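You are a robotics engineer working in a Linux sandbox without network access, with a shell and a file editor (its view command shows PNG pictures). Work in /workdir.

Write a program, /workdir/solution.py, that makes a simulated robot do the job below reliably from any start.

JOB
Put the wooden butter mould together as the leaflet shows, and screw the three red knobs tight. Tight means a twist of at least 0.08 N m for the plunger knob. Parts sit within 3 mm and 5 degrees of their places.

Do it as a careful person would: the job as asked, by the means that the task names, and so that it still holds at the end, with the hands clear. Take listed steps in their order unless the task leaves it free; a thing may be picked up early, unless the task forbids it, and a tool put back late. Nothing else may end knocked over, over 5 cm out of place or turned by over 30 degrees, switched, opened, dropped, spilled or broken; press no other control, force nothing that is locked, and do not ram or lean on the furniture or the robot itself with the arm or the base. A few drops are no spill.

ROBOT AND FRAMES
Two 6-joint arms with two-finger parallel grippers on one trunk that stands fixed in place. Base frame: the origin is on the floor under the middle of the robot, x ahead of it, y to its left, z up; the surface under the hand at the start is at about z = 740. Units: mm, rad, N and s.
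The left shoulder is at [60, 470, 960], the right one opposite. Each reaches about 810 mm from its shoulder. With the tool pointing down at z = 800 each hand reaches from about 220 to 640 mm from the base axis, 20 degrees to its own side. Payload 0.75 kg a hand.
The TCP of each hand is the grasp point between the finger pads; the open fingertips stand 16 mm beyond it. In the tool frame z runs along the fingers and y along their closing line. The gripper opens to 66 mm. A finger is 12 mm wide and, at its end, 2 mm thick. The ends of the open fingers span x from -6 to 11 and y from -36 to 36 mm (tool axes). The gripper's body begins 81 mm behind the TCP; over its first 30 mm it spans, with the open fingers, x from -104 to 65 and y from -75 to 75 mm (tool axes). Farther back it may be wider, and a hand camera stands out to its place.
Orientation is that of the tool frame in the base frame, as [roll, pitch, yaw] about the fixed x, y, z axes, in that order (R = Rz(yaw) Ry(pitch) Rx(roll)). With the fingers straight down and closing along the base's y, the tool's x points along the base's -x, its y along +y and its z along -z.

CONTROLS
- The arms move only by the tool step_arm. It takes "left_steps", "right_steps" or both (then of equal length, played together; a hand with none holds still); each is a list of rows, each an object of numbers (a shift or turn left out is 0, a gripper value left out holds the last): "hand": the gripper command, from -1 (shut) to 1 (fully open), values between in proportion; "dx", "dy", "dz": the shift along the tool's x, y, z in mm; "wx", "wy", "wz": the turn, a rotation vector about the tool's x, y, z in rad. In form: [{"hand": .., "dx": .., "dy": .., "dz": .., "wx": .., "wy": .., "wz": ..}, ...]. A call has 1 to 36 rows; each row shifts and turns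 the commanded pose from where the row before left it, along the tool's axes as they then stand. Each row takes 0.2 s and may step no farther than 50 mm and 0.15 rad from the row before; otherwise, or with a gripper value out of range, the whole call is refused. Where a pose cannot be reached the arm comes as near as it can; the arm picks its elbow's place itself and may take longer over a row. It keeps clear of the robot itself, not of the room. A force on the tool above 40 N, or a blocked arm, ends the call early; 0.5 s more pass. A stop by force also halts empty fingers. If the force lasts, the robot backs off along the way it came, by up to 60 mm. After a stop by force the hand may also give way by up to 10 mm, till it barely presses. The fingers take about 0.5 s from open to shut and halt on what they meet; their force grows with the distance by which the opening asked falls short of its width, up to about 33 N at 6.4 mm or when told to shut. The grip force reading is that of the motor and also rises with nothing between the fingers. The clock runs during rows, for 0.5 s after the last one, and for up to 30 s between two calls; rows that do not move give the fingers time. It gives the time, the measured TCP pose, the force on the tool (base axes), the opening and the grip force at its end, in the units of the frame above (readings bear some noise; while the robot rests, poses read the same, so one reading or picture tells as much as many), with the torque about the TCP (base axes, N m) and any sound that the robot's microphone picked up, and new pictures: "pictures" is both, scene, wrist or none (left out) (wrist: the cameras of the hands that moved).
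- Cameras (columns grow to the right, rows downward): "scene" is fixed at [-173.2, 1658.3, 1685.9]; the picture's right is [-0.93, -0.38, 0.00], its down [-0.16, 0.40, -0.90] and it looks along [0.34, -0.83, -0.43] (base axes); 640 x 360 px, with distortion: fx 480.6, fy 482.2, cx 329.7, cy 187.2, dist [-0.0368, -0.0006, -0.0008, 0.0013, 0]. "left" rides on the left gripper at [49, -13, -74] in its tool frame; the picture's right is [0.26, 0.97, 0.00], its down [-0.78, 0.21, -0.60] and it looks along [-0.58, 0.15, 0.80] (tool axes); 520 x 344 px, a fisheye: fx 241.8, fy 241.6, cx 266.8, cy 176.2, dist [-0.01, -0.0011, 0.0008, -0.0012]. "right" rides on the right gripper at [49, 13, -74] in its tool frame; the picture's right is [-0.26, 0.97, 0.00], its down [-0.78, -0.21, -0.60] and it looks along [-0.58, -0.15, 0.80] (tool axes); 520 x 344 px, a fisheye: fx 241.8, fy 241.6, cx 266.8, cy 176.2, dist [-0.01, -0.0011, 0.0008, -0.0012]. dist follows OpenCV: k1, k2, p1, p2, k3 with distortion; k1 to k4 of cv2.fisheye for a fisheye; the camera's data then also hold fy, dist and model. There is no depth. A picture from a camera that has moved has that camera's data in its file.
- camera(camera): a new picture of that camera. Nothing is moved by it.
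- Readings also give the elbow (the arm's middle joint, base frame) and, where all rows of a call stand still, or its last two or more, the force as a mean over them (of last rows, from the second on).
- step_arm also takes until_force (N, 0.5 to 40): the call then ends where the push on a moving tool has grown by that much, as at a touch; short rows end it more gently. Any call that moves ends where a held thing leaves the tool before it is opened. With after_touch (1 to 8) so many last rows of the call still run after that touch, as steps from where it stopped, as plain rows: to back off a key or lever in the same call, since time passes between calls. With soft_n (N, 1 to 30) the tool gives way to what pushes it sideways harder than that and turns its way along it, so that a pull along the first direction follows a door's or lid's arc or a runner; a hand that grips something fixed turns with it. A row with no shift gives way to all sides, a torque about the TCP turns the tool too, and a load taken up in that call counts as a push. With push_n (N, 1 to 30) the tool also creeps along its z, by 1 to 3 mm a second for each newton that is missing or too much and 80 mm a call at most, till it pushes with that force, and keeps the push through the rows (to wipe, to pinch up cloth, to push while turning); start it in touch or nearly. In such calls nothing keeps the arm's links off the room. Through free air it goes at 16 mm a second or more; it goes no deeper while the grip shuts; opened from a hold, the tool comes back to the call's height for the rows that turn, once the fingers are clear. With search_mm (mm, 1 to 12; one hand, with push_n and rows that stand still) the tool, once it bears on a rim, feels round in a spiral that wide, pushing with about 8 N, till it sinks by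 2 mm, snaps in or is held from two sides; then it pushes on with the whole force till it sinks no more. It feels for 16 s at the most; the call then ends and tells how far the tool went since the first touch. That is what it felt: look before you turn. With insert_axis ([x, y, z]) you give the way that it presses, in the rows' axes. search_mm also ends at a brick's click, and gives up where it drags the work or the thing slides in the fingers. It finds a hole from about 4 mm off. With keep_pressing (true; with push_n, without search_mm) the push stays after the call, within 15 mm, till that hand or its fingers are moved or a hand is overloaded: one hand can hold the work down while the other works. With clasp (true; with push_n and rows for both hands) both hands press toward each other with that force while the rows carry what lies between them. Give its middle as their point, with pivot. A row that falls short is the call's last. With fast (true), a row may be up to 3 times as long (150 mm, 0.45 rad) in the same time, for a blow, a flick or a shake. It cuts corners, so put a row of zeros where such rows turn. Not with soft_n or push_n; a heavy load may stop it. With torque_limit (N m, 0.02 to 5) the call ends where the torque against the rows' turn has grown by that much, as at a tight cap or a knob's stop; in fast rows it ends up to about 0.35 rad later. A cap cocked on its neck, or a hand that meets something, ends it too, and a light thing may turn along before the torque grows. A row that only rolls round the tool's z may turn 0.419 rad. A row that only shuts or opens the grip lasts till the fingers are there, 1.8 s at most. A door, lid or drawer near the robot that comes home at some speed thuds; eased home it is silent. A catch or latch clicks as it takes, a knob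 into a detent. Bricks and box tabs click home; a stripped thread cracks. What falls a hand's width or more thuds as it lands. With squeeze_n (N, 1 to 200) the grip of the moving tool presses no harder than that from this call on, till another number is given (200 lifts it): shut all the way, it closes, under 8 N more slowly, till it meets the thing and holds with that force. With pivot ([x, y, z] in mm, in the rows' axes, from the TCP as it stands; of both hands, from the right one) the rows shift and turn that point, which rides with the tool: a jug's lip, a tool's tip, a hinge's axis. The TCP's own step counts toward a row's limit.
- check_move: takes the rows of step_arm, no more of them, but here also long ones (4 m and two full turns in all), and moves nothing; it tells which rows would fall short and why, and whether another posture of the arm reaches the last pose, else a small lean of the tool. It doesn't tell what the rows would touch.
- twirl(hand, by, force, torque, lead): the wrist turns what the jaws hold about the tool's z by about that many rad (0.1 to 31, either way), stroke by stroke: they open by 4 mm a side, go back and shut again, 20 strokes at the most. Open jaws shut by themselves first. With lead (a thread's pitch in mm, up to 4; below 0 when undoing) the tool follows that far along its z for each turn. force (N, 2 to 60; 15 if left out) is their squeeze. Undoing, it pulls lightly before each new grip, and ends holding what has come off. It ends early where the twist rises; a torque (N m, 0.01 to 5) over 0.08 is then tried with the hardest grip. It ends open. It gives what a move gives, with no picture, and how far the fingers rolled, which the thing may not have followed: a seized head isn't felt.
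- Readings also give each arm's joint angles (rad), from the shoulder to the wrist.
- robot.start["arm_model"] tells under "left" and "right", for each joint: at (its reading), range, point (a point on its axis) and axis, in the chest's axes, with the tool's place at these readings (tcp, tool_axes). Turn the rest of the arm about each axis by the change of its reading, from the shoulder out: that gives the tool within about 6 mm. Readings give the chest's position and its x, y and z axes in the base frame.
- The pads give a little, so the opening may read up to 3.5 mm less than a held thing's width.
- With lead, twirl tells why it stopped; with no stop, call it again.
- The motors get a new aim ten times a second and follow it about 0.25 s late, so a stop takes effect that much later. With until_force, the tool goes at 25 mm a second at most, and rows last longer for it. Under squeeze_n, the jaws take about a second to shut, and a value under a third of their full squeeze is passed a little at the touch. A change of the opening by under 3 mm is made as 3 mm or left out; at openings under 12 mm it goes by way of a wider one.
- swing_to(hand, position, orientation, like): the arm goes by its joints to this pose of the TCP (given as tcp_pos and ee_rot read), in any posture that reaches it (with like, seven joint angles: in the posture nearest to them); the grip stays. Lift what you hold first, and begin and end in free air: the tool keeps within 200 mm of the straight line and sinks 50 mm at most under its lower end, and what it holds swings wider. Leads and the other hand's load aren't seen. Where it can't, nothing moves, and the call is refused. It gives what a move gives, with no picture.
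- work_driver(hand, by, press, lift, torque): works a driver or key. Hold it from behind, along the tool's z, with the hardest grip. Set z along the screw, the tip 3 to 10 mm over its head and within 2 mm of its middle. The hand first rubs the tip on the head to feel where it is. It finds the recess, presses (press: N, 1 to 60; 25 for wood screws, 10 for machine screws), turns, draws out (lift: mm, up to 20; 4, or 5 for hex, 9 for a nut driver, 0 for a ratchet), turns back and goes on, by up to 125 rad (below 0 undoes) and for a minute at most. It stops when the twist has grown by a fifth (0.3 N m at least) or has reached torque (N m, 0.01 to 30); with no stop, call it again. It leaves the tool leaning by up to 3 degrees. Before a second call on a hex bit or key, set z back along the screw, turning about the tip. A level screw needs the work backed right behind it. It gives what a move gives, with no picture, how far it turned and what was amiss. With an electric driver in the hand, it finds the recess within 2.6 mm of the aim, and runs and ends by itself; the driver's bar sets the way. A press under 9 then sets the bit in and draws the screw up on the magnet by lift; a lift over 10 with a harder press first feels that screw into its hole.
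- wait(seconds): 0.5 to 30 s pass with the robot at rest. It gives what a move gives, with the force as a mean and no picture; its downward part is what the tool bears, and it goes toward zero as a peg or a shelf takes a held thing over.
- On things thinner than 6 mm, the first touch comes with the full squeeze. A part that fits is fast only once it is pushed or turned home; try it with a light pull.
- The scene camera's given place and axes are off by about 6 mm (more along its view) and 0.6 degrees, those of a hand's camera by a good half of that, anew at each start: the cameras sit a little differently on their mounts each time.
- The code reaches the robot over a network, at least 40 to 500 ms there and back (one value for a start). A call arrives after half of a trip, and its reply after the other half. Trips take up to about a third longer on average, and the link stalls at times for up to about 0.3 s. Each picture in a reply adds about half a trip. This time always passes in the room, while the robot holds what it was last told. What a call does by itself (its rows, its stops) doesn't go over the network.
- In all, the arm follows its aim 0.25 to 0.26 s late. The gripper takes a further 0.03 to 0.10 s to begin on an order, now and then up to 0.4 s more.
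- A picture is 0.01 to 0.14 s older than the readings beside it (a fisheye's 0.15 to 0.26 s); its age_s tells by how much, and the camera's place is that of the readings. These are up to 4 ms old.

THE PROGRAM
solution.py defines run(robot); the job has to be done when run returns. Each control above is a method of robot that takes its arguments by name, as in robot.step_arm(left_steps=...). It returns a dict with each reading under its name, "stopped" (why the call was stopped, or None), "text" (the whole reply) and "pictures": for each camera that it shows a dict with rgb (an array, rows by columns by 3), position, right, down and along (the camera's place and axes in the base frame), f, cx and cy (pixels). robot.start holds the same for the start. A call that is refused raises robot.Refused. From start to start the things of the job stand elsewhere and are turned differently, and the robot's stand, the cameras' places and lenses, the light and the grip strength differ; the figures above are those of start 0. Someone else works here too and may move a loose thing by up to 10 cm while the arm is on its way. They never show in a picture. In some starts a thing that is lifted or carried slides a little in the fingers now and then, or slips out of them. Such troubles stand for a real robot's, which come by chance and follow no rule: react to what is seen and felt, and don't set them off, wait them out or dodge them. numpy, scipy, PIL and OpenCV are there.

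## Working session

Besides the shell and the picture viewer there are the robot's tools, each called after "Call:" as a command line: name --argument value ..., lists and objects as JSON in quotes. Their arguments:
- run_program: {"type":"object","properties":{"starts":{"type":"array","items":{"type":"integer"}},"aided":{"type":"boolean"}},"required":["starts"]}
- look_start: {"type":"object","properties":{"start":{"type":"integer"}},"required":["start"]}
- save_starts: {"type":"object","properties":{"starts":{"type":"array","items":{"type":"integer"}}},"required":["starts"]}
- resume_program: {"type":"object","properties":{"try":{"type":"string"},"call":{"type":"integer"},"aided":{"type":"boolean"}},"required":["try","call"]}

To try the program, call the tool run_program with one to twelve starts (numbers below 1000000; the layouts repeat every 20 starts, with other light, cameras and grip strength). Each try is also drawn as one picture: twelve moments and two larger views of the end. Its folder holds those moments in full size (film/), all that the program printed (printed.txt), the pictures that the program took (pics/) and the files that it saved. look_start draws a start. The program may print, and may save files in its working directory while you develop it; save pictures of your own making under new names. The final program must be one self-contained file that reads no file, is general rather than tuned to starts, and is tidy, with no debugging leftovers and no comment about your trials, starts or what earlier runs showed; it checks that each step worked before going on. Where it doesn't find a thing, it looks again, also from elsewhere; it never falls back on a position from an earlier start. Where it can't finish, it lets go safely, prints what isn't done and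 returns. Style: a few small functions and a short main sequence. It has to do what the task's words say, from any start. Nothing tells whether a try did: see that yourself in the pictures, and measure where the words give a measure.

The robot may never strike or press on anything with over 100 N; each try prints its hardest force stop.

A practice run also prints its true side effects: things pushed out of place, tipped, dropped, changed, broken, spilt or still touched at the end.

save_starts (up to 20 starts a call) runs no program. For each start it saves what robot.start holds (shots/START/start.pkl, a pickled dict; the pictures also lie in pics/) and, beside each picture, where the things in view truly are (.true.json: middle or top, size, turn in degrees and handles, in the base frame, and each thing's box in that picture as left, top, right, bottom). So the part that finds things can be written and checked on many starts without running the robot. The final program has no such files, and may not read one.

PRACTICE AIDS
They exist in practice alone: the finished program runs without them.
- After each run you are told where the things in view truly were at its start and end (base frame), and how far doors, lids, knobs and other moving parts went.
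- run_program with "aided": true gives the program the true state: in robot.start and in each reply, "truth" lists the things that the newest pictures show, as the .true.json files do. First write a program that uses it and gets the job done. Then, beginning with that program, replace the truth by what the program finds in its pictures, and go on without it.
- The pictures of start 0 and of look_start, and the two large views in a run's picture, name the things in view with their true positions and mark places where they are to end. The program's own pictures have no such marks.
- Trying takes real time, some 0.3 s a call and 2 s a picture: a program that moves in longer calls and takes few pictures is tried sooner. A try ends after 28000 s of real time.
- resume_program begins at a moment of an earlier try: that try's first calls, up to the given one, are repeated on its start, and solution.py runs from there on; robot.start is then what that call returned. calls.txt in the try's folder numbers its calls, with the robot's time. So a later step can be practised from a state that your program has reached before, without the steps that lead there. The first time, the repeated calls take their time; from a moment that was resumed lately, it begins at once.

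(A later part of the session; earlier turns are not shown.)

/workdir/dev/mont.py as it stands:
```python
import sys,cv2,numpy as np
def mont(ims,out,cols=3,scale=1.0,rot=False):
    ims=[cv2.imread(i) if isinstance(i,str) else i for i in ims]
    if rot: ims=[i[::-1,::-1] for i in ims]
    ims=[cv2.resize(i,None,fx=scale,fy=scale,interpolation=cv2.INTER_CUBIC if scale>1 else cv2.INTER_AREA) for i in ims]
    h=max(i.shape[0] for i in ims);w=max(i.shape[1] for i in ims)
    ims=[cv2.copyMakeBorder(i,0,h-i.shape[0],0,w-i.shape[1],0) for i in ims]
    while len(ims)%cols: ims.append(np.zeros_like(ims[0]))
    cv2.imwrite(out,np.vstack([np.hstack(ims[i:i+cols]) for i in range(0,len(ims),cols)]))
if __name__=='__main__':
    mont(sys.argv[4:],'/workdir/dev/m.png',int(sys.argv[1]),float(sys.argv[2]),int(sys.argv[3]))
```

```bash
cd /workdir; cat src/p8_job.py
```

```text
# ---------------------------------------------------------------------------------------------
# The job

# Where each part goes on the base, how high above that it hovers and first meets others, which parts guide it,
# and by what share it hovers nearer the base's middle.
Seat = namedtuple("Seat", "kind place hover entry guides_x guides_y inset", defaults=((), (), 0))
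CROSSPIECES = ("divider", "end")
LEAFLET = ([Seat("side", at(0, y, 16), 24, 7) for y in (-31, 31)]
           + [Seat("divider", at(x, 0, 23, np.pi / 2), 62, 27, ["side"], ["side"]) for x in (-31, 31)]
           + [Seat("end", at(x, 0, 23, np.pi / 2), 62, 27, ["side"], ["side"]) for x in (-93, 93)]
           + [Seat("plunger", at(x, 0, 23), 70, 49, CROSSPIECES, ["side"], 0.14) for x in (-62, 62, 0)]
           + [Seat("yoke", at(0, 0, 86), 40, 18, ["end"], ["end"])]
           + [Seat("knob", at(x, 0, 102), 26, 14, ["yoke"], ["yoke"]) for x in (-62, 62, 0)])
STROKE, TIGHT = 2.85, 0.15


def places_of(seat):
    """The places on the base that are alike by the part's symmetry."""
    return seat.place @ at(yaw=np.linspace(0, 2 * np.pi, SHAPES[seat.kind].symmetry, endpoint=False))


def seat_poses(scene, seat):
    """The poses that a part may take between its neighbours as they really stand."""
    base, shift = scene.base, np.zeros(3)
    for axis, kinds in enumerate((seat.guides_x, seat.guides_y)):
        guides = sorted([thing for thing in scene.named(*kinds) if thing.support is base],
                        key=lambda thing: norm(thing.place[:2, 3] - seat.place[:2, 3]))[:2]
        for guide in guides:
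            shift[axis] += (inv(base.pose) @ guide.pose @ inv(guide.place) @ seat.place - seat.place)[axis, 3] / len(guides)
    return base.pose @ at(*shift) @ places_of(seat)


def nearest(poses, target):
    return poses[norm(gap(target, poses)[:, 3:], axis=1).argmin()]


def sits(scene, thing, seat, proud=0):
    """Whether no corner of a thing is farther from where it belongs than can be told from a picture."""
    miss = gap(nearest(seat_poses(scene, seat), thing.pose), thing.pose)
    height = abs(miss[2]) + norm(miss[3:5] @ thing.pose[:2, 1::-1] * thing.extent[:2])
    return norm(miss[:2]) < 4 and height < 4.8 + proud and norm(miss[3:5]) < 0.12


def check_mould(scene, view):
    if not check_standing(scene, view, scene.base, (0.8, 2.5, 7)):
        scene.base.lost = True
        raise Mishap("the mould is not where it was")


def check_both(scene, thing):
    """Measure a held part and the mould in one picture."""
    view = look(scene, thing.hand)
    if not check_held(scene, view, thing):
        raise Mishap(f"the {thing.name} is not seen in the fingers")
    check_mould(scene, view)


def bring_over(scene, move, seat):
    """Hold the part just above where it enters, and give its goal. A long one first makes a detour to see the base's end."""
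    def hover():
        goal = nearest(seat_poses(scene, seat), move.goal)
        return at(*seat.inset * (scene.base.pose - goal)[:2, 3], seat.hover) @ goal @ inv(move.thing.local)

    aside = move.arm.drawn_in(at(*110 * hover()[:2, 0], max(0, 100 - seat.place[2, 3] - seat.hover)) @ hover())
    if move.thing.extent[0] > 100 and has_room(scene, move.arm, aside):
        travel(scene, move.arm, aside)
        check_both(scene, move.thing)
    travel(scene, move.arm, hover())
    check_both(scene, move.thing)
    return nearest(seat_poses(scene, seat), move.thing.pose)


def goes_home(part, goal, seat, attempt):
    return lower(part, goal, seat.entry, min(7 + attempt, 11), 0.5) < 2.2


def takes_thread(knob, goal, seat, attempt):
    """Whether a knob sinks onto its stud and resists a light turn back. If so, it gets its first turn."""
    arm = knob.hand
    if lower(knob, goal, seat.entry, 5.5, 0.5) > 9.4 + 0.25 * attempt:
        return False
    arm.relax()
    if caught := arm.roll(arm.joints[5] - 0.9, torque_limit=0.07):
        arm.roll(STROKE, torque_limit=0.15)
    return caught


def insert(scene, move, seat):
    """Lower a part into its seat. Where it catches, lift it and try again a little to one side."""
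    thing, enters = move.thing, takes_thread if seat.kind == "knob" else goes_home
    for attempt in range(10 if seat.kind == "knob" else 5):
        aside = 0.6 * np.sqrt(max(0, attempt - 1)) * turn(Z, 2.4 * attempt) @ X
        if enters(thing, at(*aside) @ bring_over(scene, move, seat), seat, attempt):
            return release(scene, thing)
        scene.loosen([thing], np.array([0.4, 0.1, 1, 0.005, 1.2 / thing.extent[0], 0.005]), 8 * Z)
    scene.base.lost = True
    raise Mishap(f"the {thing.name} does not go in")


def pinch_knob(arm, knob, squeeze):
    if not arm.shut_on(knob.pinch.width, squeeze):
        arm.open_to(66)
        arm.rise(HOVER)
        raise Mishap("the fingers missed the knob")


def stroke(arm, knob):
    """Turn a knob through the wrist's whole range with a light grip. Tells whether it came to its stop."""
    arm.roll(-STROKE)
    pinch_knob(arm, knob, 18)
    stopped = arm.roll(STROKE, torque_limit=0.1)
    arm.open_to(knob.pinch.opening)
    return stopped


def tighten(arm, knob):
    """Turn a knob on in small steps. Tells whether its twist, beyond the wrist's friction, rose to a tight one."""
    arm.roll(-0.1)
    arm.roll(0)
    friction = arm.twist()
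    pinch_knob(arm, knob, 200)
    for _ in range(15):
        arm.roll(arm.joints[5] + 0.02)
        if tight := arm.twist() - friction > TIGHT:
            break
    arm.open_to(knob.pinch.opening)
    return tight


def screw_down(scene, seat):
    """Run a knob down its stud, stroke by stroke, while the hand stays on its axis. Tells whether it is tight."""
    def round_knob():
        return tool_at(*knob.pose[:2, 3], TABLE + seat.place[2, 3] + 22, arm.line_to(knob.pose))

    knob, tight = next(thing for thing in scene.things if thing.seat is seat), False
    knob.place, knob.play = at(z=4) @ seat.place, np.array([1.5, 1.5, 4, 0, 0, 0])
    arm = min(scene.arms, key=lambda arm: span(arm, knob.pose))
    arm.open_to(knob.pinch.opening)
    travel(scene, arm, at(z=HOVER) @ round_knob())
    check_mould(scene, look(scene, arm))
    ease(arm, pose(), round_knob(), -Z, 20, entry=6, slack=0.7)
    for _ in range(8):
        if norm(gap(arm.tool, round_knob())[:3] * (1, 1, 0.4)) > 3:
            break
        if stroke(arm, knob):
            tight = tighten(arm, knob)
            break
    arm.rise(HOVER)
    return tight and check_standing(scene, look(scene, arm), knob) and sits(scene, knob, seat)


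def advance(scene, seat):
    """Do the next thing toward filling a seat. Tells whether it is filled."""
    base, goals, screwed = scene.base, seat_poses(scene, seat), seat.kind == "knob"
    parts = sorted([thing for thing in scene.named(seat.kind) if not thing.seat],
                   key=lambda thing: (not thing.pinch, min(span(arm, thing.pose) for arm in scene.arms)))
    for thing in parts:
        if sits(scene, thing, seat, 9 * screwed):
            thing.support, thing.seat, thing.place = base, seat, nearest(places_of(seat), inv(base.pose) @ thing.pose)
            return True
    lean = 0.05 if screwed else 0.45
    for thing in parts:
        if move := plan(scene, thing, goals, np.zeros(len(goals)), lean=lean, above=seat.hover):
            take(scene, move)
            insert(scene, move, seat)
            view = look(scene, move.arm)
            check_mould(scene, view)
            thing.lost = not scene.measure(view, thing)
            return False
    arms = [arm for arm in scene.arms if span(arm, goals[0]) < 570 + 100 * lean] or scene.arms
    if any(put_aside(scene, thing, arms) for thing in parts) or any(make_way(scene, thing) for thing in parts):
        return False
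    raise Unfinished(f"no hand can take the {seat.kind}")


def part_awkwardness(scene, thing, places):
    """How far a part is out of easy reach, and how much other things crowd the fingers at its middle."""
    space = np.min([room((25, 55), places, other) for other in scene.obstacles(thing)], 0)
    return 2 * np.maximum(0, np.min([span(arm, places) for arm in scene.arms], 0) - 570) + 2 * np.maximum(0, -space)


def make_way(scene, thing):
    """Slide a part that no hand can take, or put aside what crowds it. Tells whether anything was done."""
    crowd = [other for other in scene.things if other is not thing and not other.support
             and room(thing.extent, thing.pose, other) < 45]
    return (slide(scene, thing, partial(part_awkwardness, scene, thing))
            or any(put_aside(scene, other, scene.arms, [other]) for other in crowd))


def base_awkwardness(scene, places):
    """How far the right hand is from reaching all studs from straight above, and the left from the grooves."""
    left, right = scene.arms
    studs = np.maximum(span(right, places @ at(62)), span(right, places @ at(-62)))
    return 2 * np.maximum(0, studs - 560) + 0.5 * np.maximum(0, span(left, places) - 575)


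def draw_base_near(scene):
    """Do the next thing toward having the base within reach. Tells whether it is."""
    return base_awkwardness(scene, scene.base.pose) < 20 or not slide(scene, scene.base, partial(base_awkwardness, scene))


def free_hands(scene):
    """After a mishap: put down what is still held, and note what has fallen from the fingers."""
    for thing in [thing for thing in scene.things if thing.hand]:
        carried = thing.pinch.lifts and thing.hand.opening > thing.pinch.width - 5
        if move := carried and plan(scene, thing, *free_spots(scene, thing, [thing.hand])):
            set_down(scene, thing, move.goal)
            continue
        if carried:
            lower(thing, at(z=TABLE - thing.pose[2, 3]) @ thing.pose, slack=4)
        release(scene, thing)


def persist(scene, step):
    """Repeat a step until it tells that it is done, setting right whatever goes wrong in between."""
    for _ in range(12):
        try:
            free_hands(scene)
            find_lost(scene)
            if step(scene):
                return
        except Mishap as mishap:
            print(f"Trying again: {mishap}.")
    raise Unfinished("a step failed too often")


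def survey(scene):
    map_table(scene, tour(scene))
    return True


def withdraw(scene):
    travel(scene, scene.working, own_side(scene.working, PARK))
    return True


def run(robot):
    scene = Scene(robot)
    for arm in scene.arms:
        find_camera(scene, arm, robot.start["pictures"][arm.name])
    steps = [("find the parts", survey), ("draw the base near", draw_base_near)]
    for seat in LEAFLET:
        steps.append((f"fit the next {seat.kind}", partial(advance, seat=seat)))
        if seat.kind == "knob":
            steps.append(("tighten it", partial(screw_down, seat=seat)))
    try:
        while steps:
            persist(scene, steps[0][1])
            steps.pop(0)
        print("The mould is together and its knobs are tight.")
    except Unfinished as reason:
        print(f"Stopped, as {reason}. Not done: {', '.join(name for name, _ in steps)}.")
    with suppress(Mishap):
        free_hands(scene)
        withdraw(scene)
```

```bash
cd /workdir; cat src/p5_scene.py
```

```text
# ---------------------------------------------------------------------------------------------
# What is known of the table

ASTRAY = np.array([4, 4, 4, 0.07, 0.07, 0.07])


class Thing:
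    """A thing whose local pose is given from the hand that holds it, or else in the base frame."""

    def __init__(self, name, local, support=None, shape=None):
        self.name, self.local, self.support, self.hand = name, local, support, None
        self.shape = shape or SHAPES[name]
        self.boxes = np.array(self.shape.boxes, float).reshape(-1, 2, 3)
        self.extent = self.boxes[:, 1].max(0, initial=0)
        self.place, self.play = local, flat(1, 1 / 80)
        self.pinch, self.seat, self.lost = None, None, True

    @property
    def pose(self):
        return self.hand.tool @ self.local if self.hand else self.local

    def correct(self, step):
        self.local = moved(self.local, step)


class Scene:
    """A Kalman filter over the arms' errors and the things' poses."""

    FIT_NOISE = np.diag([0.12] * 3 + [0.0015] * 3) ** 2

    def __init__(self, robot):
        self.arms = [Arm(robot, "left", 1), Arm(robot, "right", -1)]
        self.things, self.fixtures = [], [Thing("trunk", at(z=TABLE))]
        self.rows, self.covariance, self.table_colour = {}, np.zeros((0, 0)), {}
        self.working = self.arms[1]
        for arm in self.arms:
            self.enter(arm, arm.SPREAD)

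    def enter(self, item, spread):
        self.rows[item] = len(self.covariance) + np.arange(len(spread))
        self.covariance = np.pad(self.covariance, (0, len(spread)))
        self.forget(self.rows[item], spread)

    def forget(self, rows, spread):
        self.covariance[rows] = self.covariance[:, rows] = 0
        self.covariance[rows, rows] = np.square(spread)

    def add(self, name, local, support=None):
        self.things.append(Thing(name, local, support))
        self.enter(self.things[-1], np.zeros(6))
        return self.things[-1]

    @property
    def base(self):
        return self.named("base")[0]

    def named(self, *names):
        return [thing for thing in self.things if thing.name in names]

    def group(self, thing):
        """A thing and all that it bears."""
        return [thing] + [other for other in self.things if other.support is thing]

    def obstacles(self, *but):
        return [thing for thing in self.things + self.fixtures if thing not in but and not thing.hand]

    def loosen(self, things, spread, centre=None):
        """Allow for the things having moved as one, turning about centre or about the first of them."""
        root = np.zeros((len(self.covariance), 6))
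        for thing in things:
            root[self.rows[thing]] = lever(things[0].local[:3, 3] if centre is None else centre, thing.local) * spread
        self.covariance += root @ root.T

    def pin(self, thing, play):
        """Take a thing to be in its place on its support, but for some play."""
        thing.local = thing.support.local @ thing.place
        rows, source = self.rows[thing], self.rows[thing.support]
        link = lever(thing.support.local[:3, 3], thing.local)
        self.covariance[rows] = link @ self.covariance[source]
        self.covariance[:, rows] = self.covariance[:, source] @ link.T
        self.loosen([thing], play * thing.play)

    def remember(self):
        return deepcopy((self.covariance, [arm.errors for arm in self.arms], [thing.local for thing in self.things]))

    def recall(self, memory):
        self.covariance, errors, places = deepcopy(memory)
        for arm, error in zip(self.arms, errors):
            arm.errors = error
        for thing, place in zip(self.things, places):
            thing.local = place

    def open_view(self, view):
        """The arm's play is new in each posture."""
        view.arm.errors[18:] = 0
        self.forget(self.rows[view.arm][18:], view.arm.SPREAD[18:])

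    def sensitivity(self, view, thing):
        """The frame of the thing's local pose from the camera, and how the state shifts the thing as seen."""
        def outer(errors):
            return inv(moved(arm.mount, errors[12:18]) if thing.hand else arm.camera_for(view.joints, errors))

        arm, slope = view.arm, np.zeros((6, len(self.covariance)))
        nudged = np.array([outer(arm.errors + nudge) for nudge in 1e-6 * np.eye(len(arm.errors))])
        slope[:, self.rows[arm]] = gap(thing.local, inv(outer(arm.errors)) @ nudged @ thing.local).T / 1e-6
        slope[:, self.rows[thing]] = np.eye(6)
        return outer(arm.errors), slope

    def measure(self, view, thing):
        """Fit a thing in a view and learn from it. Gives how much bears it out: 0 if it is not there, None if out of sight."""
        if len(visible_edges(view, thing, self.things)) < 25:
            return None
        prior, (outer, slope) = thing.local, self.sensitivity(view, thing)
        before = slope @ self.covariance @ slope.T + self.FIT_NOISE
        group = self.group(thing)
        start = rough_fit(view, outer, {part: visible_edges(view, part, self.things) for part in group}, before)
        put_group(group, start)
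        edges = some(visible_edges(view, thing, self.things), 400)
        put_group(group, prior)
        if len(edges) < 25:
            return None
        step, information, matched, amount = fine_fit(view, outer, prior, start, edges, before)
        put_group(group, moved(prior, step))
        samples = colour_samples(view, thing, self.things)
        put_group(group, prior)
        coloured = (samples.sum() + 3) / (len(samples) + 5)
        if not credible(matched, coloured, step @ inv(before) @ step):
            return 0
        gain = self.covariance @ slope.T @ inv(before)
        self.covariance -= gain @ (before - inv(inv(before) + information)) @ gain.T
        self.covariance = (self.covariance + self.covariance.T) / 2
        for item, rows in self.rows.items():
            item.correct(gain[rows] @ step)
        return amount * (matched - 0.4) * coloured


def credible(matched, coloured, strain):
    return matched > 0.5 and coloured > 0.35 and strain < 40


def find_camera(scene, arm, picture):
    """Learn how the camera sits on the hand from the outline of the fingers."""
    view = View(arm, {**picture, "rgb": np.maximum(picture["rgb"], 52)}, mask_fingers=False)
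    view.colours["black"] = view.image[..., 0] < 75
    fingers = Thing("fingers", pose(), shape=fingers_shape(arm.opening))
    fingers.hand = arm
    scene.enter(fingers, np.zeros(6))
    return scene.measure(view, fingers)


def evidence(view, colour, known):
    """Per pixel: whether it shows the colour on no known thing, and whether it tells anything."""
    alike, unlike = np.zeros((2, *view.free.shape), np.uint8)
    for thing in known:
        for corners in thing.boxes if thing.shape.colour == colour or thing.extent[2] > 25 else ():
            points = grid(*np.linspace(*corners, 3).T)
            view.paint(alike if thing.shape.colour == colour else unlike, apply(thing.pose, points))
    alike, unlike = [cv2.dilate(mask, np.ones((5, 5))) > 0 for mask in (alike, unlike)]
    shown = view.colours[colour] & view.free & ~alike
    return np.dstack([shown, shown | view.free & ~alike & ~unlike])


def agreement(views, colour, known):
    """A function that tells how well the views agree that sets of points have this colour."""
    maps = [evidence(view, colour, known) for view in views]

    def share(points):
        counts = sum(shown[view.index(view.pixels(points))].mean(-2) for view, shown in zip(views, maps))
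        return counts[..., 0] / (counts[..., 1] + 0.7)

    return share


def table_points(*heights):
    return grid(range(190, 860, 7), range(-570, 680, 7), np.add(heights, TABLE))


def likely_spots(share, count, *heights):
    spots = table_points(*heights)
    odds = share(spots[:, None]) ** 6 + 1e-12
    return RANDOM.choice(spots, count, p=odds / odds.sum())


def search(views, group, known, rest=np.eye(4)):
    """The pose on the table at which a group of things, lying as rest says, explains its colours best."""
    parts = {}
    for thing in group:
        if thing.shape.colour != "any":
            points = flesh(some(thing.shape.edges, 20 + 40 // len(group)))
            parts.setdefault(thing.shape.colour, []).extend(apply(inv(group[0].pose) @ thing.pose, points))
    tests = [(agreement(views, colour, known), np.array(points)) for colour, points in parts.items()]
    share, body = tests[0][0], apply(rest, tests[0][1])
    height = np.percentile(body[:, 2], 30)
    x, y, _ = likely_spots(share, 1200, height).T
    anchor = RANDOM.choice(body[np.argsort(abs(body[:, 2] - height))[:25]], 1200) * RANDOM.random((1200, 1))
    poses = at(x, y, TABLE, RANDOM.uniform(0, 2 * np.pi, 1200)) @ at(-anchor[:, 0], -anchor[:, 1]) @ rest
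    return evolve(lambda poses: sum(share(apply(poses, points)) for share, points in tests),
                  poses, np.diag(flat(1, 1 / norm(body[:, :2], axis=1).max())), (18, 12, 7, 4, 2))


def search_anyhow(views, thing, known):
    """The likeliest poses, leaning or lying on anything, at which a thing just fills what shows of its colour."""
    share, edges = agreement(views, thing.shape.colour, known), some(thing.shape.edges, 100)
    inside, outside, half = flesh(edges, 2), flesh(edges, -3), thing.extent * (1, 1, 0.5)
    root = np.diag(np.r_[1, 1, 1, 1 / np.sqrt(half @ half - half ** 2)])

    def score(poses):
        points = apply(poses, inside)
        return share(points) - 0.6 * share(apply(poses, outside)) - 0.02 * np.maximum(0, TABLE - points[..., 2].min(-1))

    def move(poses, steps):
        return poses @ at(z=half[2]) @ moved(pose(), steps) @ at(z=-half[2])

    found = []
    for spots in likely_spots(share, (5, 2000), 6, 26, 45, 70, 105):
        poses = pose(spots, Rotation.from_quat(RANDOM.normal(size=(len(spots), 4))).as_matrix()) @ at(z=-half[2])
        best = evolve(score, poses, root, np.geomspace(14, 3, 10), move)
        found += [evolve(score, move(best, np.r_[0, 0, 0, np.pi * flip])[None], root, np.geomspace(5, 0.7, 7), move)
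                  for flip in (0 * X, X, Y)]
    return sorted(found, key=score, reverse=True)


def floats(thing, place, others):
    points = apply(place, thing.shape.edges[:, 0])
    return min(points[:, 2].min() - TABLE, clearance(points, others)) > 10


def put_group(group, place):
    change = place @ inv(group[0].local)
    for thing in group:
        thing.local = change @ thing.local


def confirm(scene, views, group, guesses):
    """Fit a group at the best of some guesses (pose, spread). Nothing is learnt if the views bear out none of them."""
    before = scene.remember()
    outcomes = [(0, before)]
    for place, spread in guesses:
        put_group(group, place)
        scene.loosen(group, spread)
        near, fits = [view for view in views if norm(place[:3, 3] - view.camera[:3, 3]) < 480], []
        for view in sorted(near, key=lambda view: -len(visible_edges(view, group[0], scene.obstacles(*group)))):
            scene.open_view(view)
            fits += [fit for thing in group if (fit := scene.measure(view, thing)) is not None]
        if len(fits) >= 3 * fits.count(0) + 2:
            odds = (1 + 0.12 * place[2, 2]) * 0.97 ** np.count_nonzero(spread)
            outcomes.append((sum(fits) * odds, scene.remember()))
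        scene.recall(before)
    scene.recall(max(outcomes, key=lambda outcome: outcome[0])[1])
    for thing in group:
        thing.lost &= len(outcomes) == 1
    return len(outcomes) > 1


def find_leaflet(scene, views):
    """The leaflet stands where its white sheet shows, with bare table just outside its foot."""
    share = agreement(views, "white", [])
    sheet = grid([0], np.linspace(-204, 204, 9), (6, 12, 18, 60, 120, 200)) @ turn(Y, -0.35)
    outside = np.vstack([grid([-8], np.linspace(-200, 200, 9), [0]), grid((0, 15), (-222, 222), [0])])
    x, y, _ = likely_spots(share, 1500, 3).T
    poses = at(x, y, TABLE, np.arctan2(y, x) + RANDOM.uniform(-0.6, 0.6, len(x)))
    place = evolve(lambda poses: share(apply(poses, sheet)) - 0.5 * share(apply(poses, outside)),
                   poses, np.diag(flat(1, 0.005)), np.geomspace(30, 2, 8))
    scene.fixtures.append(Thing("leaflet", place @ at(100)))


def stock(scene):
    """Enter the things of the job, as groups that stand together, the larger of a colour first."""
    scene.add("base", pose())
    for name, plates in RACKS.items():
        rack = scene.add(name, pose())
        for y, kind in plates.items():
            scene.loosen([scene.add(kind, at(0, y, 8), rack)], flat(1, 0.01))
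    for name in ["yoke"] + ["plunger"] * 3 + ["knob"] * 3:
        scene.add(name, pose())
    return [scene.group(thing) for thing in scene.things if not thing.support]


def resting_poses(thing):
    """The ways in which a thing can lie on a level surface."""
    for angle in (0, *thing.shape.rests):
        tipped = pose(rotation=turn(X, angle))
        yield at(z=-apply(tipped, thing.shape.edges[:, 0])[:, 2].min()) @ tipped


def guesses(scene, views, group, anyhow=True):
    """Poses, with their spreads, at which a group may stand on the table or a single part may lie."""
    first, known = group[0], [thing for thing in scene.things if thing not in group and not thing.lost]
    anyhow, spread = anyhow and first.name not in ("base", *RACKS), flat(12, 12 / first.extent[0])
    found = [(search(views, group, known, rest), spread) for rest in (resting_poses(first) if anyhow else [pose()])]
    places = [first.pose, *search_anyhow(views, first, known)] if anyhow else []
    return found + [(place, ASTRAY) for place in places if not floats(first, place, known)][:8]


def identify(scene, views, thing):
    """Find a thing in the views, with all that it stands with. A plate may also have left its rack."""
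    group = scene.group(thing.support or thing)
    found = confirm(scene, views, group, guesses(scene, views, group))
    if not thing.support or thing.support.name not in RACKS:
        return found
    if found and confirm(scene, views, [thing], [(thing.pose, ASTRAY / 4)]):
        return True
    if found := confirm(scene, views, [thing], guesses(scene, views, [thing])):
        thing.support = None
    return found


def map_table(scene, views):
    """Find all things in the first views. Fitting them also calibrates the arms."""
    for arm in scene.arms:
        scene.table_colour[arm] = np.median(np.vstack([view.table_samples() for view in views if view.arm is arm]), 0)
    for view in views:
        view.sort_colours(scene.table_colour[view.arm])
    for group in stock(scene):
        found = guesses(scene, views, group, anyhow=False)
        put_group(group, found[0][0])
        confirm(scene, views, group, found)
    find_leaflet(scene, views)
```

```bash
cd /workdir; cat dev/hooks.py | head -150
```

```text
# ---- development hooks (never part of the final program)
import pickle as _pk, time as _tm, traceback as _tb, sys as _sys
np.set_printoptions(precision=2, suppress=True, linewidth=200)
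_F = None
def _say(*a):
    if _F: print(f"[{len(_R.log)-1} t{_R.time:.0f}]", *a, file=_F, flush=True)
class _Rec:
    def __init__(s, robot):
        s.r = robot; s.start = robot.start; s.Refused = robot.Refused; s.time = 0; s.truth = []; s.old = []
        s.log = [('start', {}, s.start)]
        if robot.start['time'] > 0: _resume(s, open('/workdir/dev/replay.txt').read().strip())
    def __getattr__(s, name):
        def call(**kw):
            r = getattr(s.r, name)(**kw)
            s.log.append((name, kw, r)); s.time = r.get('time', s.time); s.last = r
            if r.get('truth'): s.truth = r['truth']
            odd = [l for l in r['text'].split('\n') if l and not l.startswith(('stops so', 'time', 'left_', 'right_', 'chest')) and 'joints allow' not in l]
            if odd and not kw.get('pictures') or r['stopped']: _say('   TEXT', name, r['stopped'], odd)
            return r
        return call
def _resume(rec, f):
    class U(_pk.Unpickler):
        def persistent_load(s, n): return rec if n == 'robot' else globals()[n]
    scene = U(open(f, 'rb')).load()[0]; rec.log *= int(f.split('snap_')[1][:4]) + 1; g = globals()
    for t in scene.things + scene.fixtures:
        n = Thing(t.name, t.local); t.__dict__ = {**n.__dict__, **t.__dict__, 'shape': n.shape, 'boxes': n.boxes, 'extent': n.extent}
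    Scene.__init__ = lambda s, robot: s.__dict__.update(scene.__dict__)
    g['find_camera'] = g['survey'] = lambda *a: True; rec.start = {**rec.start, 'pictures': dict(left=0, right=0)}
    if n := sum(bool(t.seat) for t in scene.things): g['draw_base_near'] = g['survey']; g['_SKIP'] = n; del LEAFLET[:n]
_SKIP = 0
def _deg(g): return g * [1, 1, 1, 57.3, 57.3, 57.3]
def _wrap(name, before=None, after=None):
    f = globals()[name]
    def g(*a, **k):
        if before: _say(name, before(*a, **k))
        r = f(*a, **k)
        if after: after(r, *a, **k)
        return r
    globals()[name] = g
_q = [None]
def _overlay(scene, view):
    im = cv2.resize(np.asarray(view.lens['rgb'])[..., ::-1], None, fx=2, fy=2, interpolation=cv2.INTER_CUBIC)
    for t in scene.things:
        for x, y in (view.pixels(apply(t.pose, visible_edges(view, t, scene.things)[:, 0])) + .5) * 2 - .5: cv2.circle(im, (int(x * 8), int(y * 8)), 9, (0, 255, 0) if t.hand else (255, 255, 0), -1, cv2.LINE_AA, 3)
    im = im[::-1, ::-1].copy(); cv2.putText(im, str(len(_R.log) - 1), (10, 40), 0, 1.2, (255, 255, 255), 2); cv2.imwrite(f'ov_{len(_R.log)-1:04d}.jpg', im)
_measure = Scene.measure
def _m(scene, view, thing, *a, **k):
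    _q[0] = None; p = thing.local; r = _measure(scene, view, thing, *a, **k)
    if _q[0] and scene.table_colour and len(scene.fixtures) > 1: _say('     m', thing.name, bool(r), np.array(_q[0]), _deg(gap(p, thing.local)))
    return r
Scene.measure = _m
_wrap('credible', after=lambda r, *a: _q.__setitem__(0, a))
_wrap('check_standing', after=lambda r, scene, view, *a: _overlay(scene, view))
_wrap('check_held', after=lambda r, scene, view, *a: _overlay(scene, view))
_wrap('look', after=lambda view, scene, arm: (_overlay(scene, view), _say('  look', arm.name, [t.name for t in scene.things if t.lost])))
_wrap('take', lambda s, m: (m.thing.name, m.arm.name, m.thing.pose[:3, 3], 'tilt', round(57.3 * tilt(m.thing.pose @ m.grip)), 'goal', m.goal[:3, 3]),
      lambda r, s, m: _say('  took', m.arm.opening, _deg(gap(pose(), m.thing.local @ m.grip))))
_wrap('locate', lambda s, t: t.name, lambda r, s, t: _say('  located', t.name, _deg(gap(pose(), t.pose))))
_wrap('release', lambda s, t: t.name)
_wrap('sits', after=lambda r, s, t, seat, *a: norm(t.pose[:2, 3] - s.things[0].pose[:2, 3]) < 110 and _say('  sits', t.name, r, _deg(gap(seat.place, inv(s.named('base')[0].pose) @ t.pose)), _deg(gap(nearest(seat_poses(s, seat), t.pose), t.pose))))
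_wrap('map_table', after=lambda r, s, v: _say('map', [(t.name, t.pose[:2, 3].round().tolist()) for t in s.things + s.fixtures if not t.support], 'lost', [t.name for t in s.things if t.lost]))
class _P(_pk.Pickler):
    def persistent_id(s, o): return o.__name__ if isinstance(o, type) and globals().get(o.__name__) is o and o.__module__ == Scene.__module__ else 'robot' if isinstance(o, _Rec) else None
View.__getstate__ = lambda v: {k: x for k, x in v.__dict__.items() if k in ('arm', 'joints', 'lens', 'free')}
def _snap(tag, *a):
    if _F: _P(open(f'snap_{len(_R.log)-1:04d}_{tag}.pkl', 'wb')).dump((*a, _R.truth))
_wrap('identify', lambda s, v, t: (_snap('id_' + t.name, s, v, t), t.name)[1], lambda r, s, v, t: _say('  identified', r))
_wrap('advance', lambda s, seat: (_snap('adv', s, _SKIP + [x is seat for x in LEAFLET].index(True)), seat.kind)[1])
_wrap('tighten', after=lambda r, *a: _say('tight', r))
_tw = Arm.twist
Arm.twist = lambda arm: (lambda t: (_say('  twist', round(t, 3)), t)[1])(_tw(arm))
_ease, _creep, _cur = ease, Arm.creep, []
def ease(arm, tip, goal, *a, **k):
    _cur[:] = [tip, goal]; n = len(_R.log)
    try: r = _ease(arm, tip, goal, *a, **k); _say('  eased' if r < 2.2 else '  BLOCKED', round(r, 1), 'in', len(_R.log) - n, 'Fz', arm.bearing, _deg(gap(goal, arm.tool @ tip))); return r
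    finally: _cur.clear()
def _f(arm, tip, step, way):
    goal = _cur[1] if _cur else moved(arm.tool @ tip, step); _creep(arm, tip, step, way)
    _say('       l', _deg(gap(goal, arm.tool @ tip)), 'Fz', arm.bearing, 'lead', (1e3 * (inverse(inv(arm.shoulder) @ arm.aim) - arm.joints)).round())
Arm.creep = _f
_take, _dropped = take, set()
def take(scene, move):
    import os
    _take(scene, move); k = int(os.getcwd().split('start')[-1]) if 'start' in os.getcwd() else 0
    if 900 <= k < 1000 and move.pinch.lifts and move.thing not in _dropped:
        _dropped.add(move.thing); h = np.random.default_rng(k + 1000 * len(_dropped)).uniform(55, 100); move.arm.rise(h); move.arm.open_to(min(66, move.pinch.width + 7)); move.arm.shut_on(0); move.arm.lose_aim(); raise Mishap(f'FORCED DROP {h:.0f}')
_persist = persist
def persist(scene, step):
    n = len(_R.log)
    def limited(scene):
        if len(_R.log) > n + 300: raise Unfinished('DEV LIMIT')
        return step(scene)
    _persist(scene, limited)
_run = run
def run(robot):
    global _R, _F
    _R = _Rec(robot); _F = open('trace.txt', 'w'); t0 = _tm.process_time(); _say(__import__('os').getcwd())
    globals()['print'] = lambda *a, **k: __import__('builtins').print(*a, **k) if k else (_say('PRINT', *a), None)[1]
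    try: _run(_R); _say('END')
    except Exception: _say(_tb.format_exc())
    finally: _say('cpu', _tm.process_time() - t0); _pk.dump(_R.log, open('log.pkl', 'wb'))
```

```bash
cd /workdir; ls dev; cat dev/fake.py; cat dev/fk.sh; cat dev/dv.py; cat dev/ed.py
```

```text
__pycache__
a1.py
a2.py
a3.py
basic.py
bund.py
c1.pkl
c1.py
c2.pkl
c2.py
c3.py
ca.pkl
cb.pkl
col.pkl
col.py
d1.py
d2.py
dry.py
dv.py
e.sh
ed.py
ev.sh
f1.py
f2.py
f3.py
f4.py
fake.py
fing.pkl
fk.sh
fr.pkl
fr1.py
fr2.py
fr3.py
fr4.py
fr5.py
h1.py
h2.py
h3.py
h4.py
h5.py
hooks.py
i1.py
i2.py
i3.py
j1.py
k1.py
k5.py
k6.py
k7.py
kin0.py
l1.py
l2.py
lay.png
lay.py
leaf0.pkl
leaf10.pkl
leaf11.pkl
leaf12.pkl
leaf13.pkl
leaf2.pkl
leaf3.pkl
leaf4.pkl
leaf5.pkl
leaf6.pkl
leaf7.pkl
leaf8.pkl
m.png
mont.py
mounts.pkl
o1.py
o2.py
old4.py
p8.py
p9.py
prog.py
q1.py
q2.py
replay.txt
rp.py
s1.py
s2.py
s3.py
scenes.png
sol021.py
t0.py
tr.sh
truth0.pkl
truth10.pkl
truth11.pkl
truth12.pkl
truth2.pkl
truth3.pkl
truth4.pkl
truth5.pkl
truth6.pkl
truth8.pkl
tt.py
vis0.py
vis1.py
w1.py
w2.py
w3.py
x1.py
"kinematic dry run of the job logic with perfect perception"
from dv import *
import json
class Fake:
    class Refused(Exception):pass
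    def __init__(s):
        s.start=pickle.load(open('/workdir/shots/0/start.pkl','rb'));s.op={'left':66,'right':66};s.rows=0;s.calls=0
        s.T={h:pose(s.start[h+'_tcp_pos'],Rotation.from_euler('xyz',s.start[h+'_ee_rot']).as_matrix()) for h in s.op}
    def reply(s):
        r={'stopped':None,'text':'','pictures':{}};s.calls+=1
        for h,T in s.T.items(): r.update({h+'_tcp_pos':T[:3,3],h+'_ee_rot':Rotation.from_matrix(T[:3,:3]).as_euler('xyz'),h+'_opening':s.op[h],h+'_ft_force':[0,0,0],h+'_joint angles':np.insert(inverse(at(-60,-470 if h=='left' else 470,-960)@T)*((-1,1,1,-1,1,-1) if h=='left' else 1),2,0)})
        return r
    def step_arm(s,**k):
        for h in s.op:
            for w in k.get(h+'_steps',[]):
                v=np.array([w.get(n,0) for n in('dx','dy','dz','wx','wy','wz')],float);assert norm(v[:3])<=50 and (norm(v[3:])<=.15 or len(w)==1)
                s.T[h]=s.T[h]@moved(pose(),v);s.rows+=1
                q=inverse(at(-60,-470 if h=='left' else 470,-960)@s.T[h]);assert abs(q[5])<3.03 and q[4]>.08 and q[2]>.4,q
                if 'hand' in w:s.op[h]=33*(w['hand']+1) or s.width
        return s.reply()
    def swing_to(s,hand,position,orientation): s.T[hand]=pose(position,Rotation.from_euler('xyz',orientation).as_matrix());return s.reply()
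    def twirl(s,**k): return s.reply()
def layout(k):
    T={}
    src=[json.load(open(f'/workdir/shots/{k}/pics/000_{c}.true.json'))['things'] for c in('scene','left','right')]
    f=f'/workdir/dev/truth{k}.pkl'
    if os.path.exists(f):src.append(pickle.load(open(f,'rb')))
    for t in sum(src,[]):
        if t['name'] in NAME:T[NAME[t['name']],tuple(t['centre'][:2])]=at(*t['centre'][:2],round(t['foot_top_z'][0]),np.radians(t['yaw']))
    D={}
    for (n,_),P in T.items():D.setdefault(n,[]).append(P)
    if 'long rack' not in D:D['long rack']=[at(z=-8)@(D['side'][0]+D['side'][1])/2]
    return D
def go(k,tweak=None,seed=0):
    R=Fake();D=layout(k);out=[];rg=np.random.default_rng(seed);prog.RANDOM=rg
    if tweak:tweak(D)
    W=at(400)@at(*rg.normal(0,6,2),0,rg.normal(0,.015))@at(-400) if seed else pose()
    def mt(scene,views):
        stock(scene)
        for t in scene.things:t.local=D[t.name].pop() if D[t.name] else at(300,-400,740);t.lost=False
        b=scene.named('base')[0]
        L=Thing('leaflet',at(800,b.pose[1,3]+40,TABLE))
        if os.path.exists(f'/workdir/dev/leaf{k}.pkl'):L.local=pickle.load(open(f'/workdir/dev/leaf{k}.pkl','rb'))@at(100)
        else:
            while min(room(L.extent,L.pose,t) for t in scene.things)<25:L.local=at(5)@L.local
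        scene.fixtures.append(L)
        for t in scene.things+[L]:t.local=W@t.local
        if seed:
            for a in scene.arms:a.errors[:12]=rg.normal(size=12)*a.SPREAD[:12]*.8
        go.scene=scene
    def tk(scene,m):
        R.width=m.pinch.width;out.append(f"{m.thing.name[:2]}{m.arm.name[0].upper()}{np.degrees(tilt(m.thing.pose@m.grip)):.0f}"+('' if m.goal[2,3]>741 else '~' if not m.pinch.lifts else '_'));_take(scene,m)
        if m.thing.name=='base':out[-1]+='(%d,%d,%d)'%(*m.goal[:2,3],np.degrees(gap(m.thing.pose,m.goal)[5]))
    def low(arm,tip,goal,*a,**k):arm.follow(np.array([goal@inv(tip)]));return 0
    def ident(scene,views,t):
        for p in scene.group(t.support or t):p.lost=False
        if not views:out.append('NOVIEW')
        return True
    def st(arm,knob):_stroke(arm,knob);return True
    prog.map_table=mt;prog.take=tk;prog.ease=low;prog.lead_for=lambda *a:np.zeros(6);Scene.measure=lambda *a:True;prog.View=lambda *a:None;Arm.picture=lambda s:None;prog.find_camera=lambda *a:True
    prog.look=lambda *a:None;prog.check_standing=prog.check_held=prog.tighten=lambda *a:True;prog.identify=ident;prog.takes_thread=prog.goes_home;prog.stroke=st
    prog.print=lambda *a:out.append('OK' if 'together' in a[0] else '!'+str(a[0])[:60])
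    t0=time.time()
    try:prog.run(R)
    except Exception as e:
        out.append('FAIL '+repr(e))
        if not isinstance(e,(Mishap,Unfinished)):import traceback;traceback.print_exc()
    print(k,seed,round(time.time()-t0),R.calls,R.rows,' '.join(out),flush=True)
_take=prog.take;_stroke=prog.stroke
if __name__=='__main__':
    for k in sys.argv[1:]:go(int(k)%100,seed=int(k)//100)
#!/bin/bash
cd /workdir/dev; printf '%s\n' "$@" | xargs -P2 -n2 python3 fake.py 2>&1 | sort -n | cut -c1-300
import os;os.environ['OMP_NUM_THREADS']=os.environ['OPENBLAS_NUM_THREADS']='1'
import prog,pickle,sys,time,glob
from prog import *
from mont import mont
np.set_printoptions(precision=2,suppress=True,linewidth=170)
NAME={'mould base':'base','mould side':'side','mould divider':'divider','mould end':'end','butter plunger':'plunger','mould yoke':'yoke','plunger knob':'knob','long draining rack':'long rack','short draining rack':'short rack'}
def draw(view,things,s=2,use=None):
    im=cv2.resize(np.asarray(view.lens['rgb'])[...,::-1],None,fx=s,fy=s,interpolation=cv2.INTER_CUBIC)
    for t in use or things:
        for x,y in (view.pixels(apply(t.pose,visible_edges(view,t,things)[:,0]))+.5)*s-.5: cv2.circle(im,(int(x*8),int(y*8)),5,(255,255,0),-1,cv2.LINE_AA,3)
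    return im
def err(t,truth):
    c=[u for u in truth if NAME.get(u['name'])==t.name]
    if not c:return np.full(3,np.nan)
    u=min(c,key=lambda u:norm(u['centre'][:2]-t.pose[:2,3]));p=360/t.shape.symmetry
    return np.r_[t.pose[:2,3]-u['centre'][:2],0 if t.name=='knob' else (np.degrees(np.arctan2(t.pose[1,0],t.pose[0,0]))-u['yaw']+p/2)%p-p/2]

def snap(f):
    class U(pickle.Unpickler):
        def persistent_load(s,n): return getattr(prog,n,None)
    a=U(open(f,'rb')).load();s=a[0]
    for t in s.things+s.fixtures:
        n=Thing(t.name,t.local);t.__dict__={**n.__dict__,**t.__dict__,'shape':n.shape,'boxes':n.boxes,'extent':n.extent}
    for v in a[1] if isinstance(a[1],list) else []:
        d=dict(v.__dict__);v.__init__(v.arm,v.lens);v.__dict__.update(d);v.sort_colours(s.table_colour[v.arm])
    return a
def where(t,truth):
    c=apply(t.pose,t.extent*(0,0,.5))[0];u=min([u for u in truth if NAME.get(u['name'])==t.name],key=lambda u:norm(u['centre']-c))
    return f"err {c-u['centre']} tilt {np.degrees(np.arccos(t.pose[2,2])):.0f}/{u['tilt']} yaw {np.degrees(np.arctan2(t.pose[1,0],t.pose[0,0])):.0f}/{u['yaw']} at {u['centre']}"
import re,glob
def rep(a,b):
    hits=[f for f in glob.glob('/workdir/src/p*.py') if a in open(f).read()]
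    assert len(hits)==1 and open(hits[0]).read().count(a)==1,(a[:70],hits)
    s=open(hits[0]).read();open(hits[0],'w').write(s.replace(a,b))
def fn(name,text):
    "replace def `name` (function or method) by text"
    hits=[(f,m) for f in glob.glob('/workdir/src/p*.py') for m in re.finditer(r'^( *)def '+name+r'\(.*\n(?:\n*\1 .*\n)*',open(f).read(),re.M)]
    assert len(hits)==1,(name,len(hits));f,m=hits[0];s=open(f).read()
    if text.strip(): open(f,'w').write(s[:m.start()]+text.strip('\n')+'\n'+s[m.end():])
    else: open(f,'w').write(s[:m.start()]+s[m.end():].lstrip('\n'))
```

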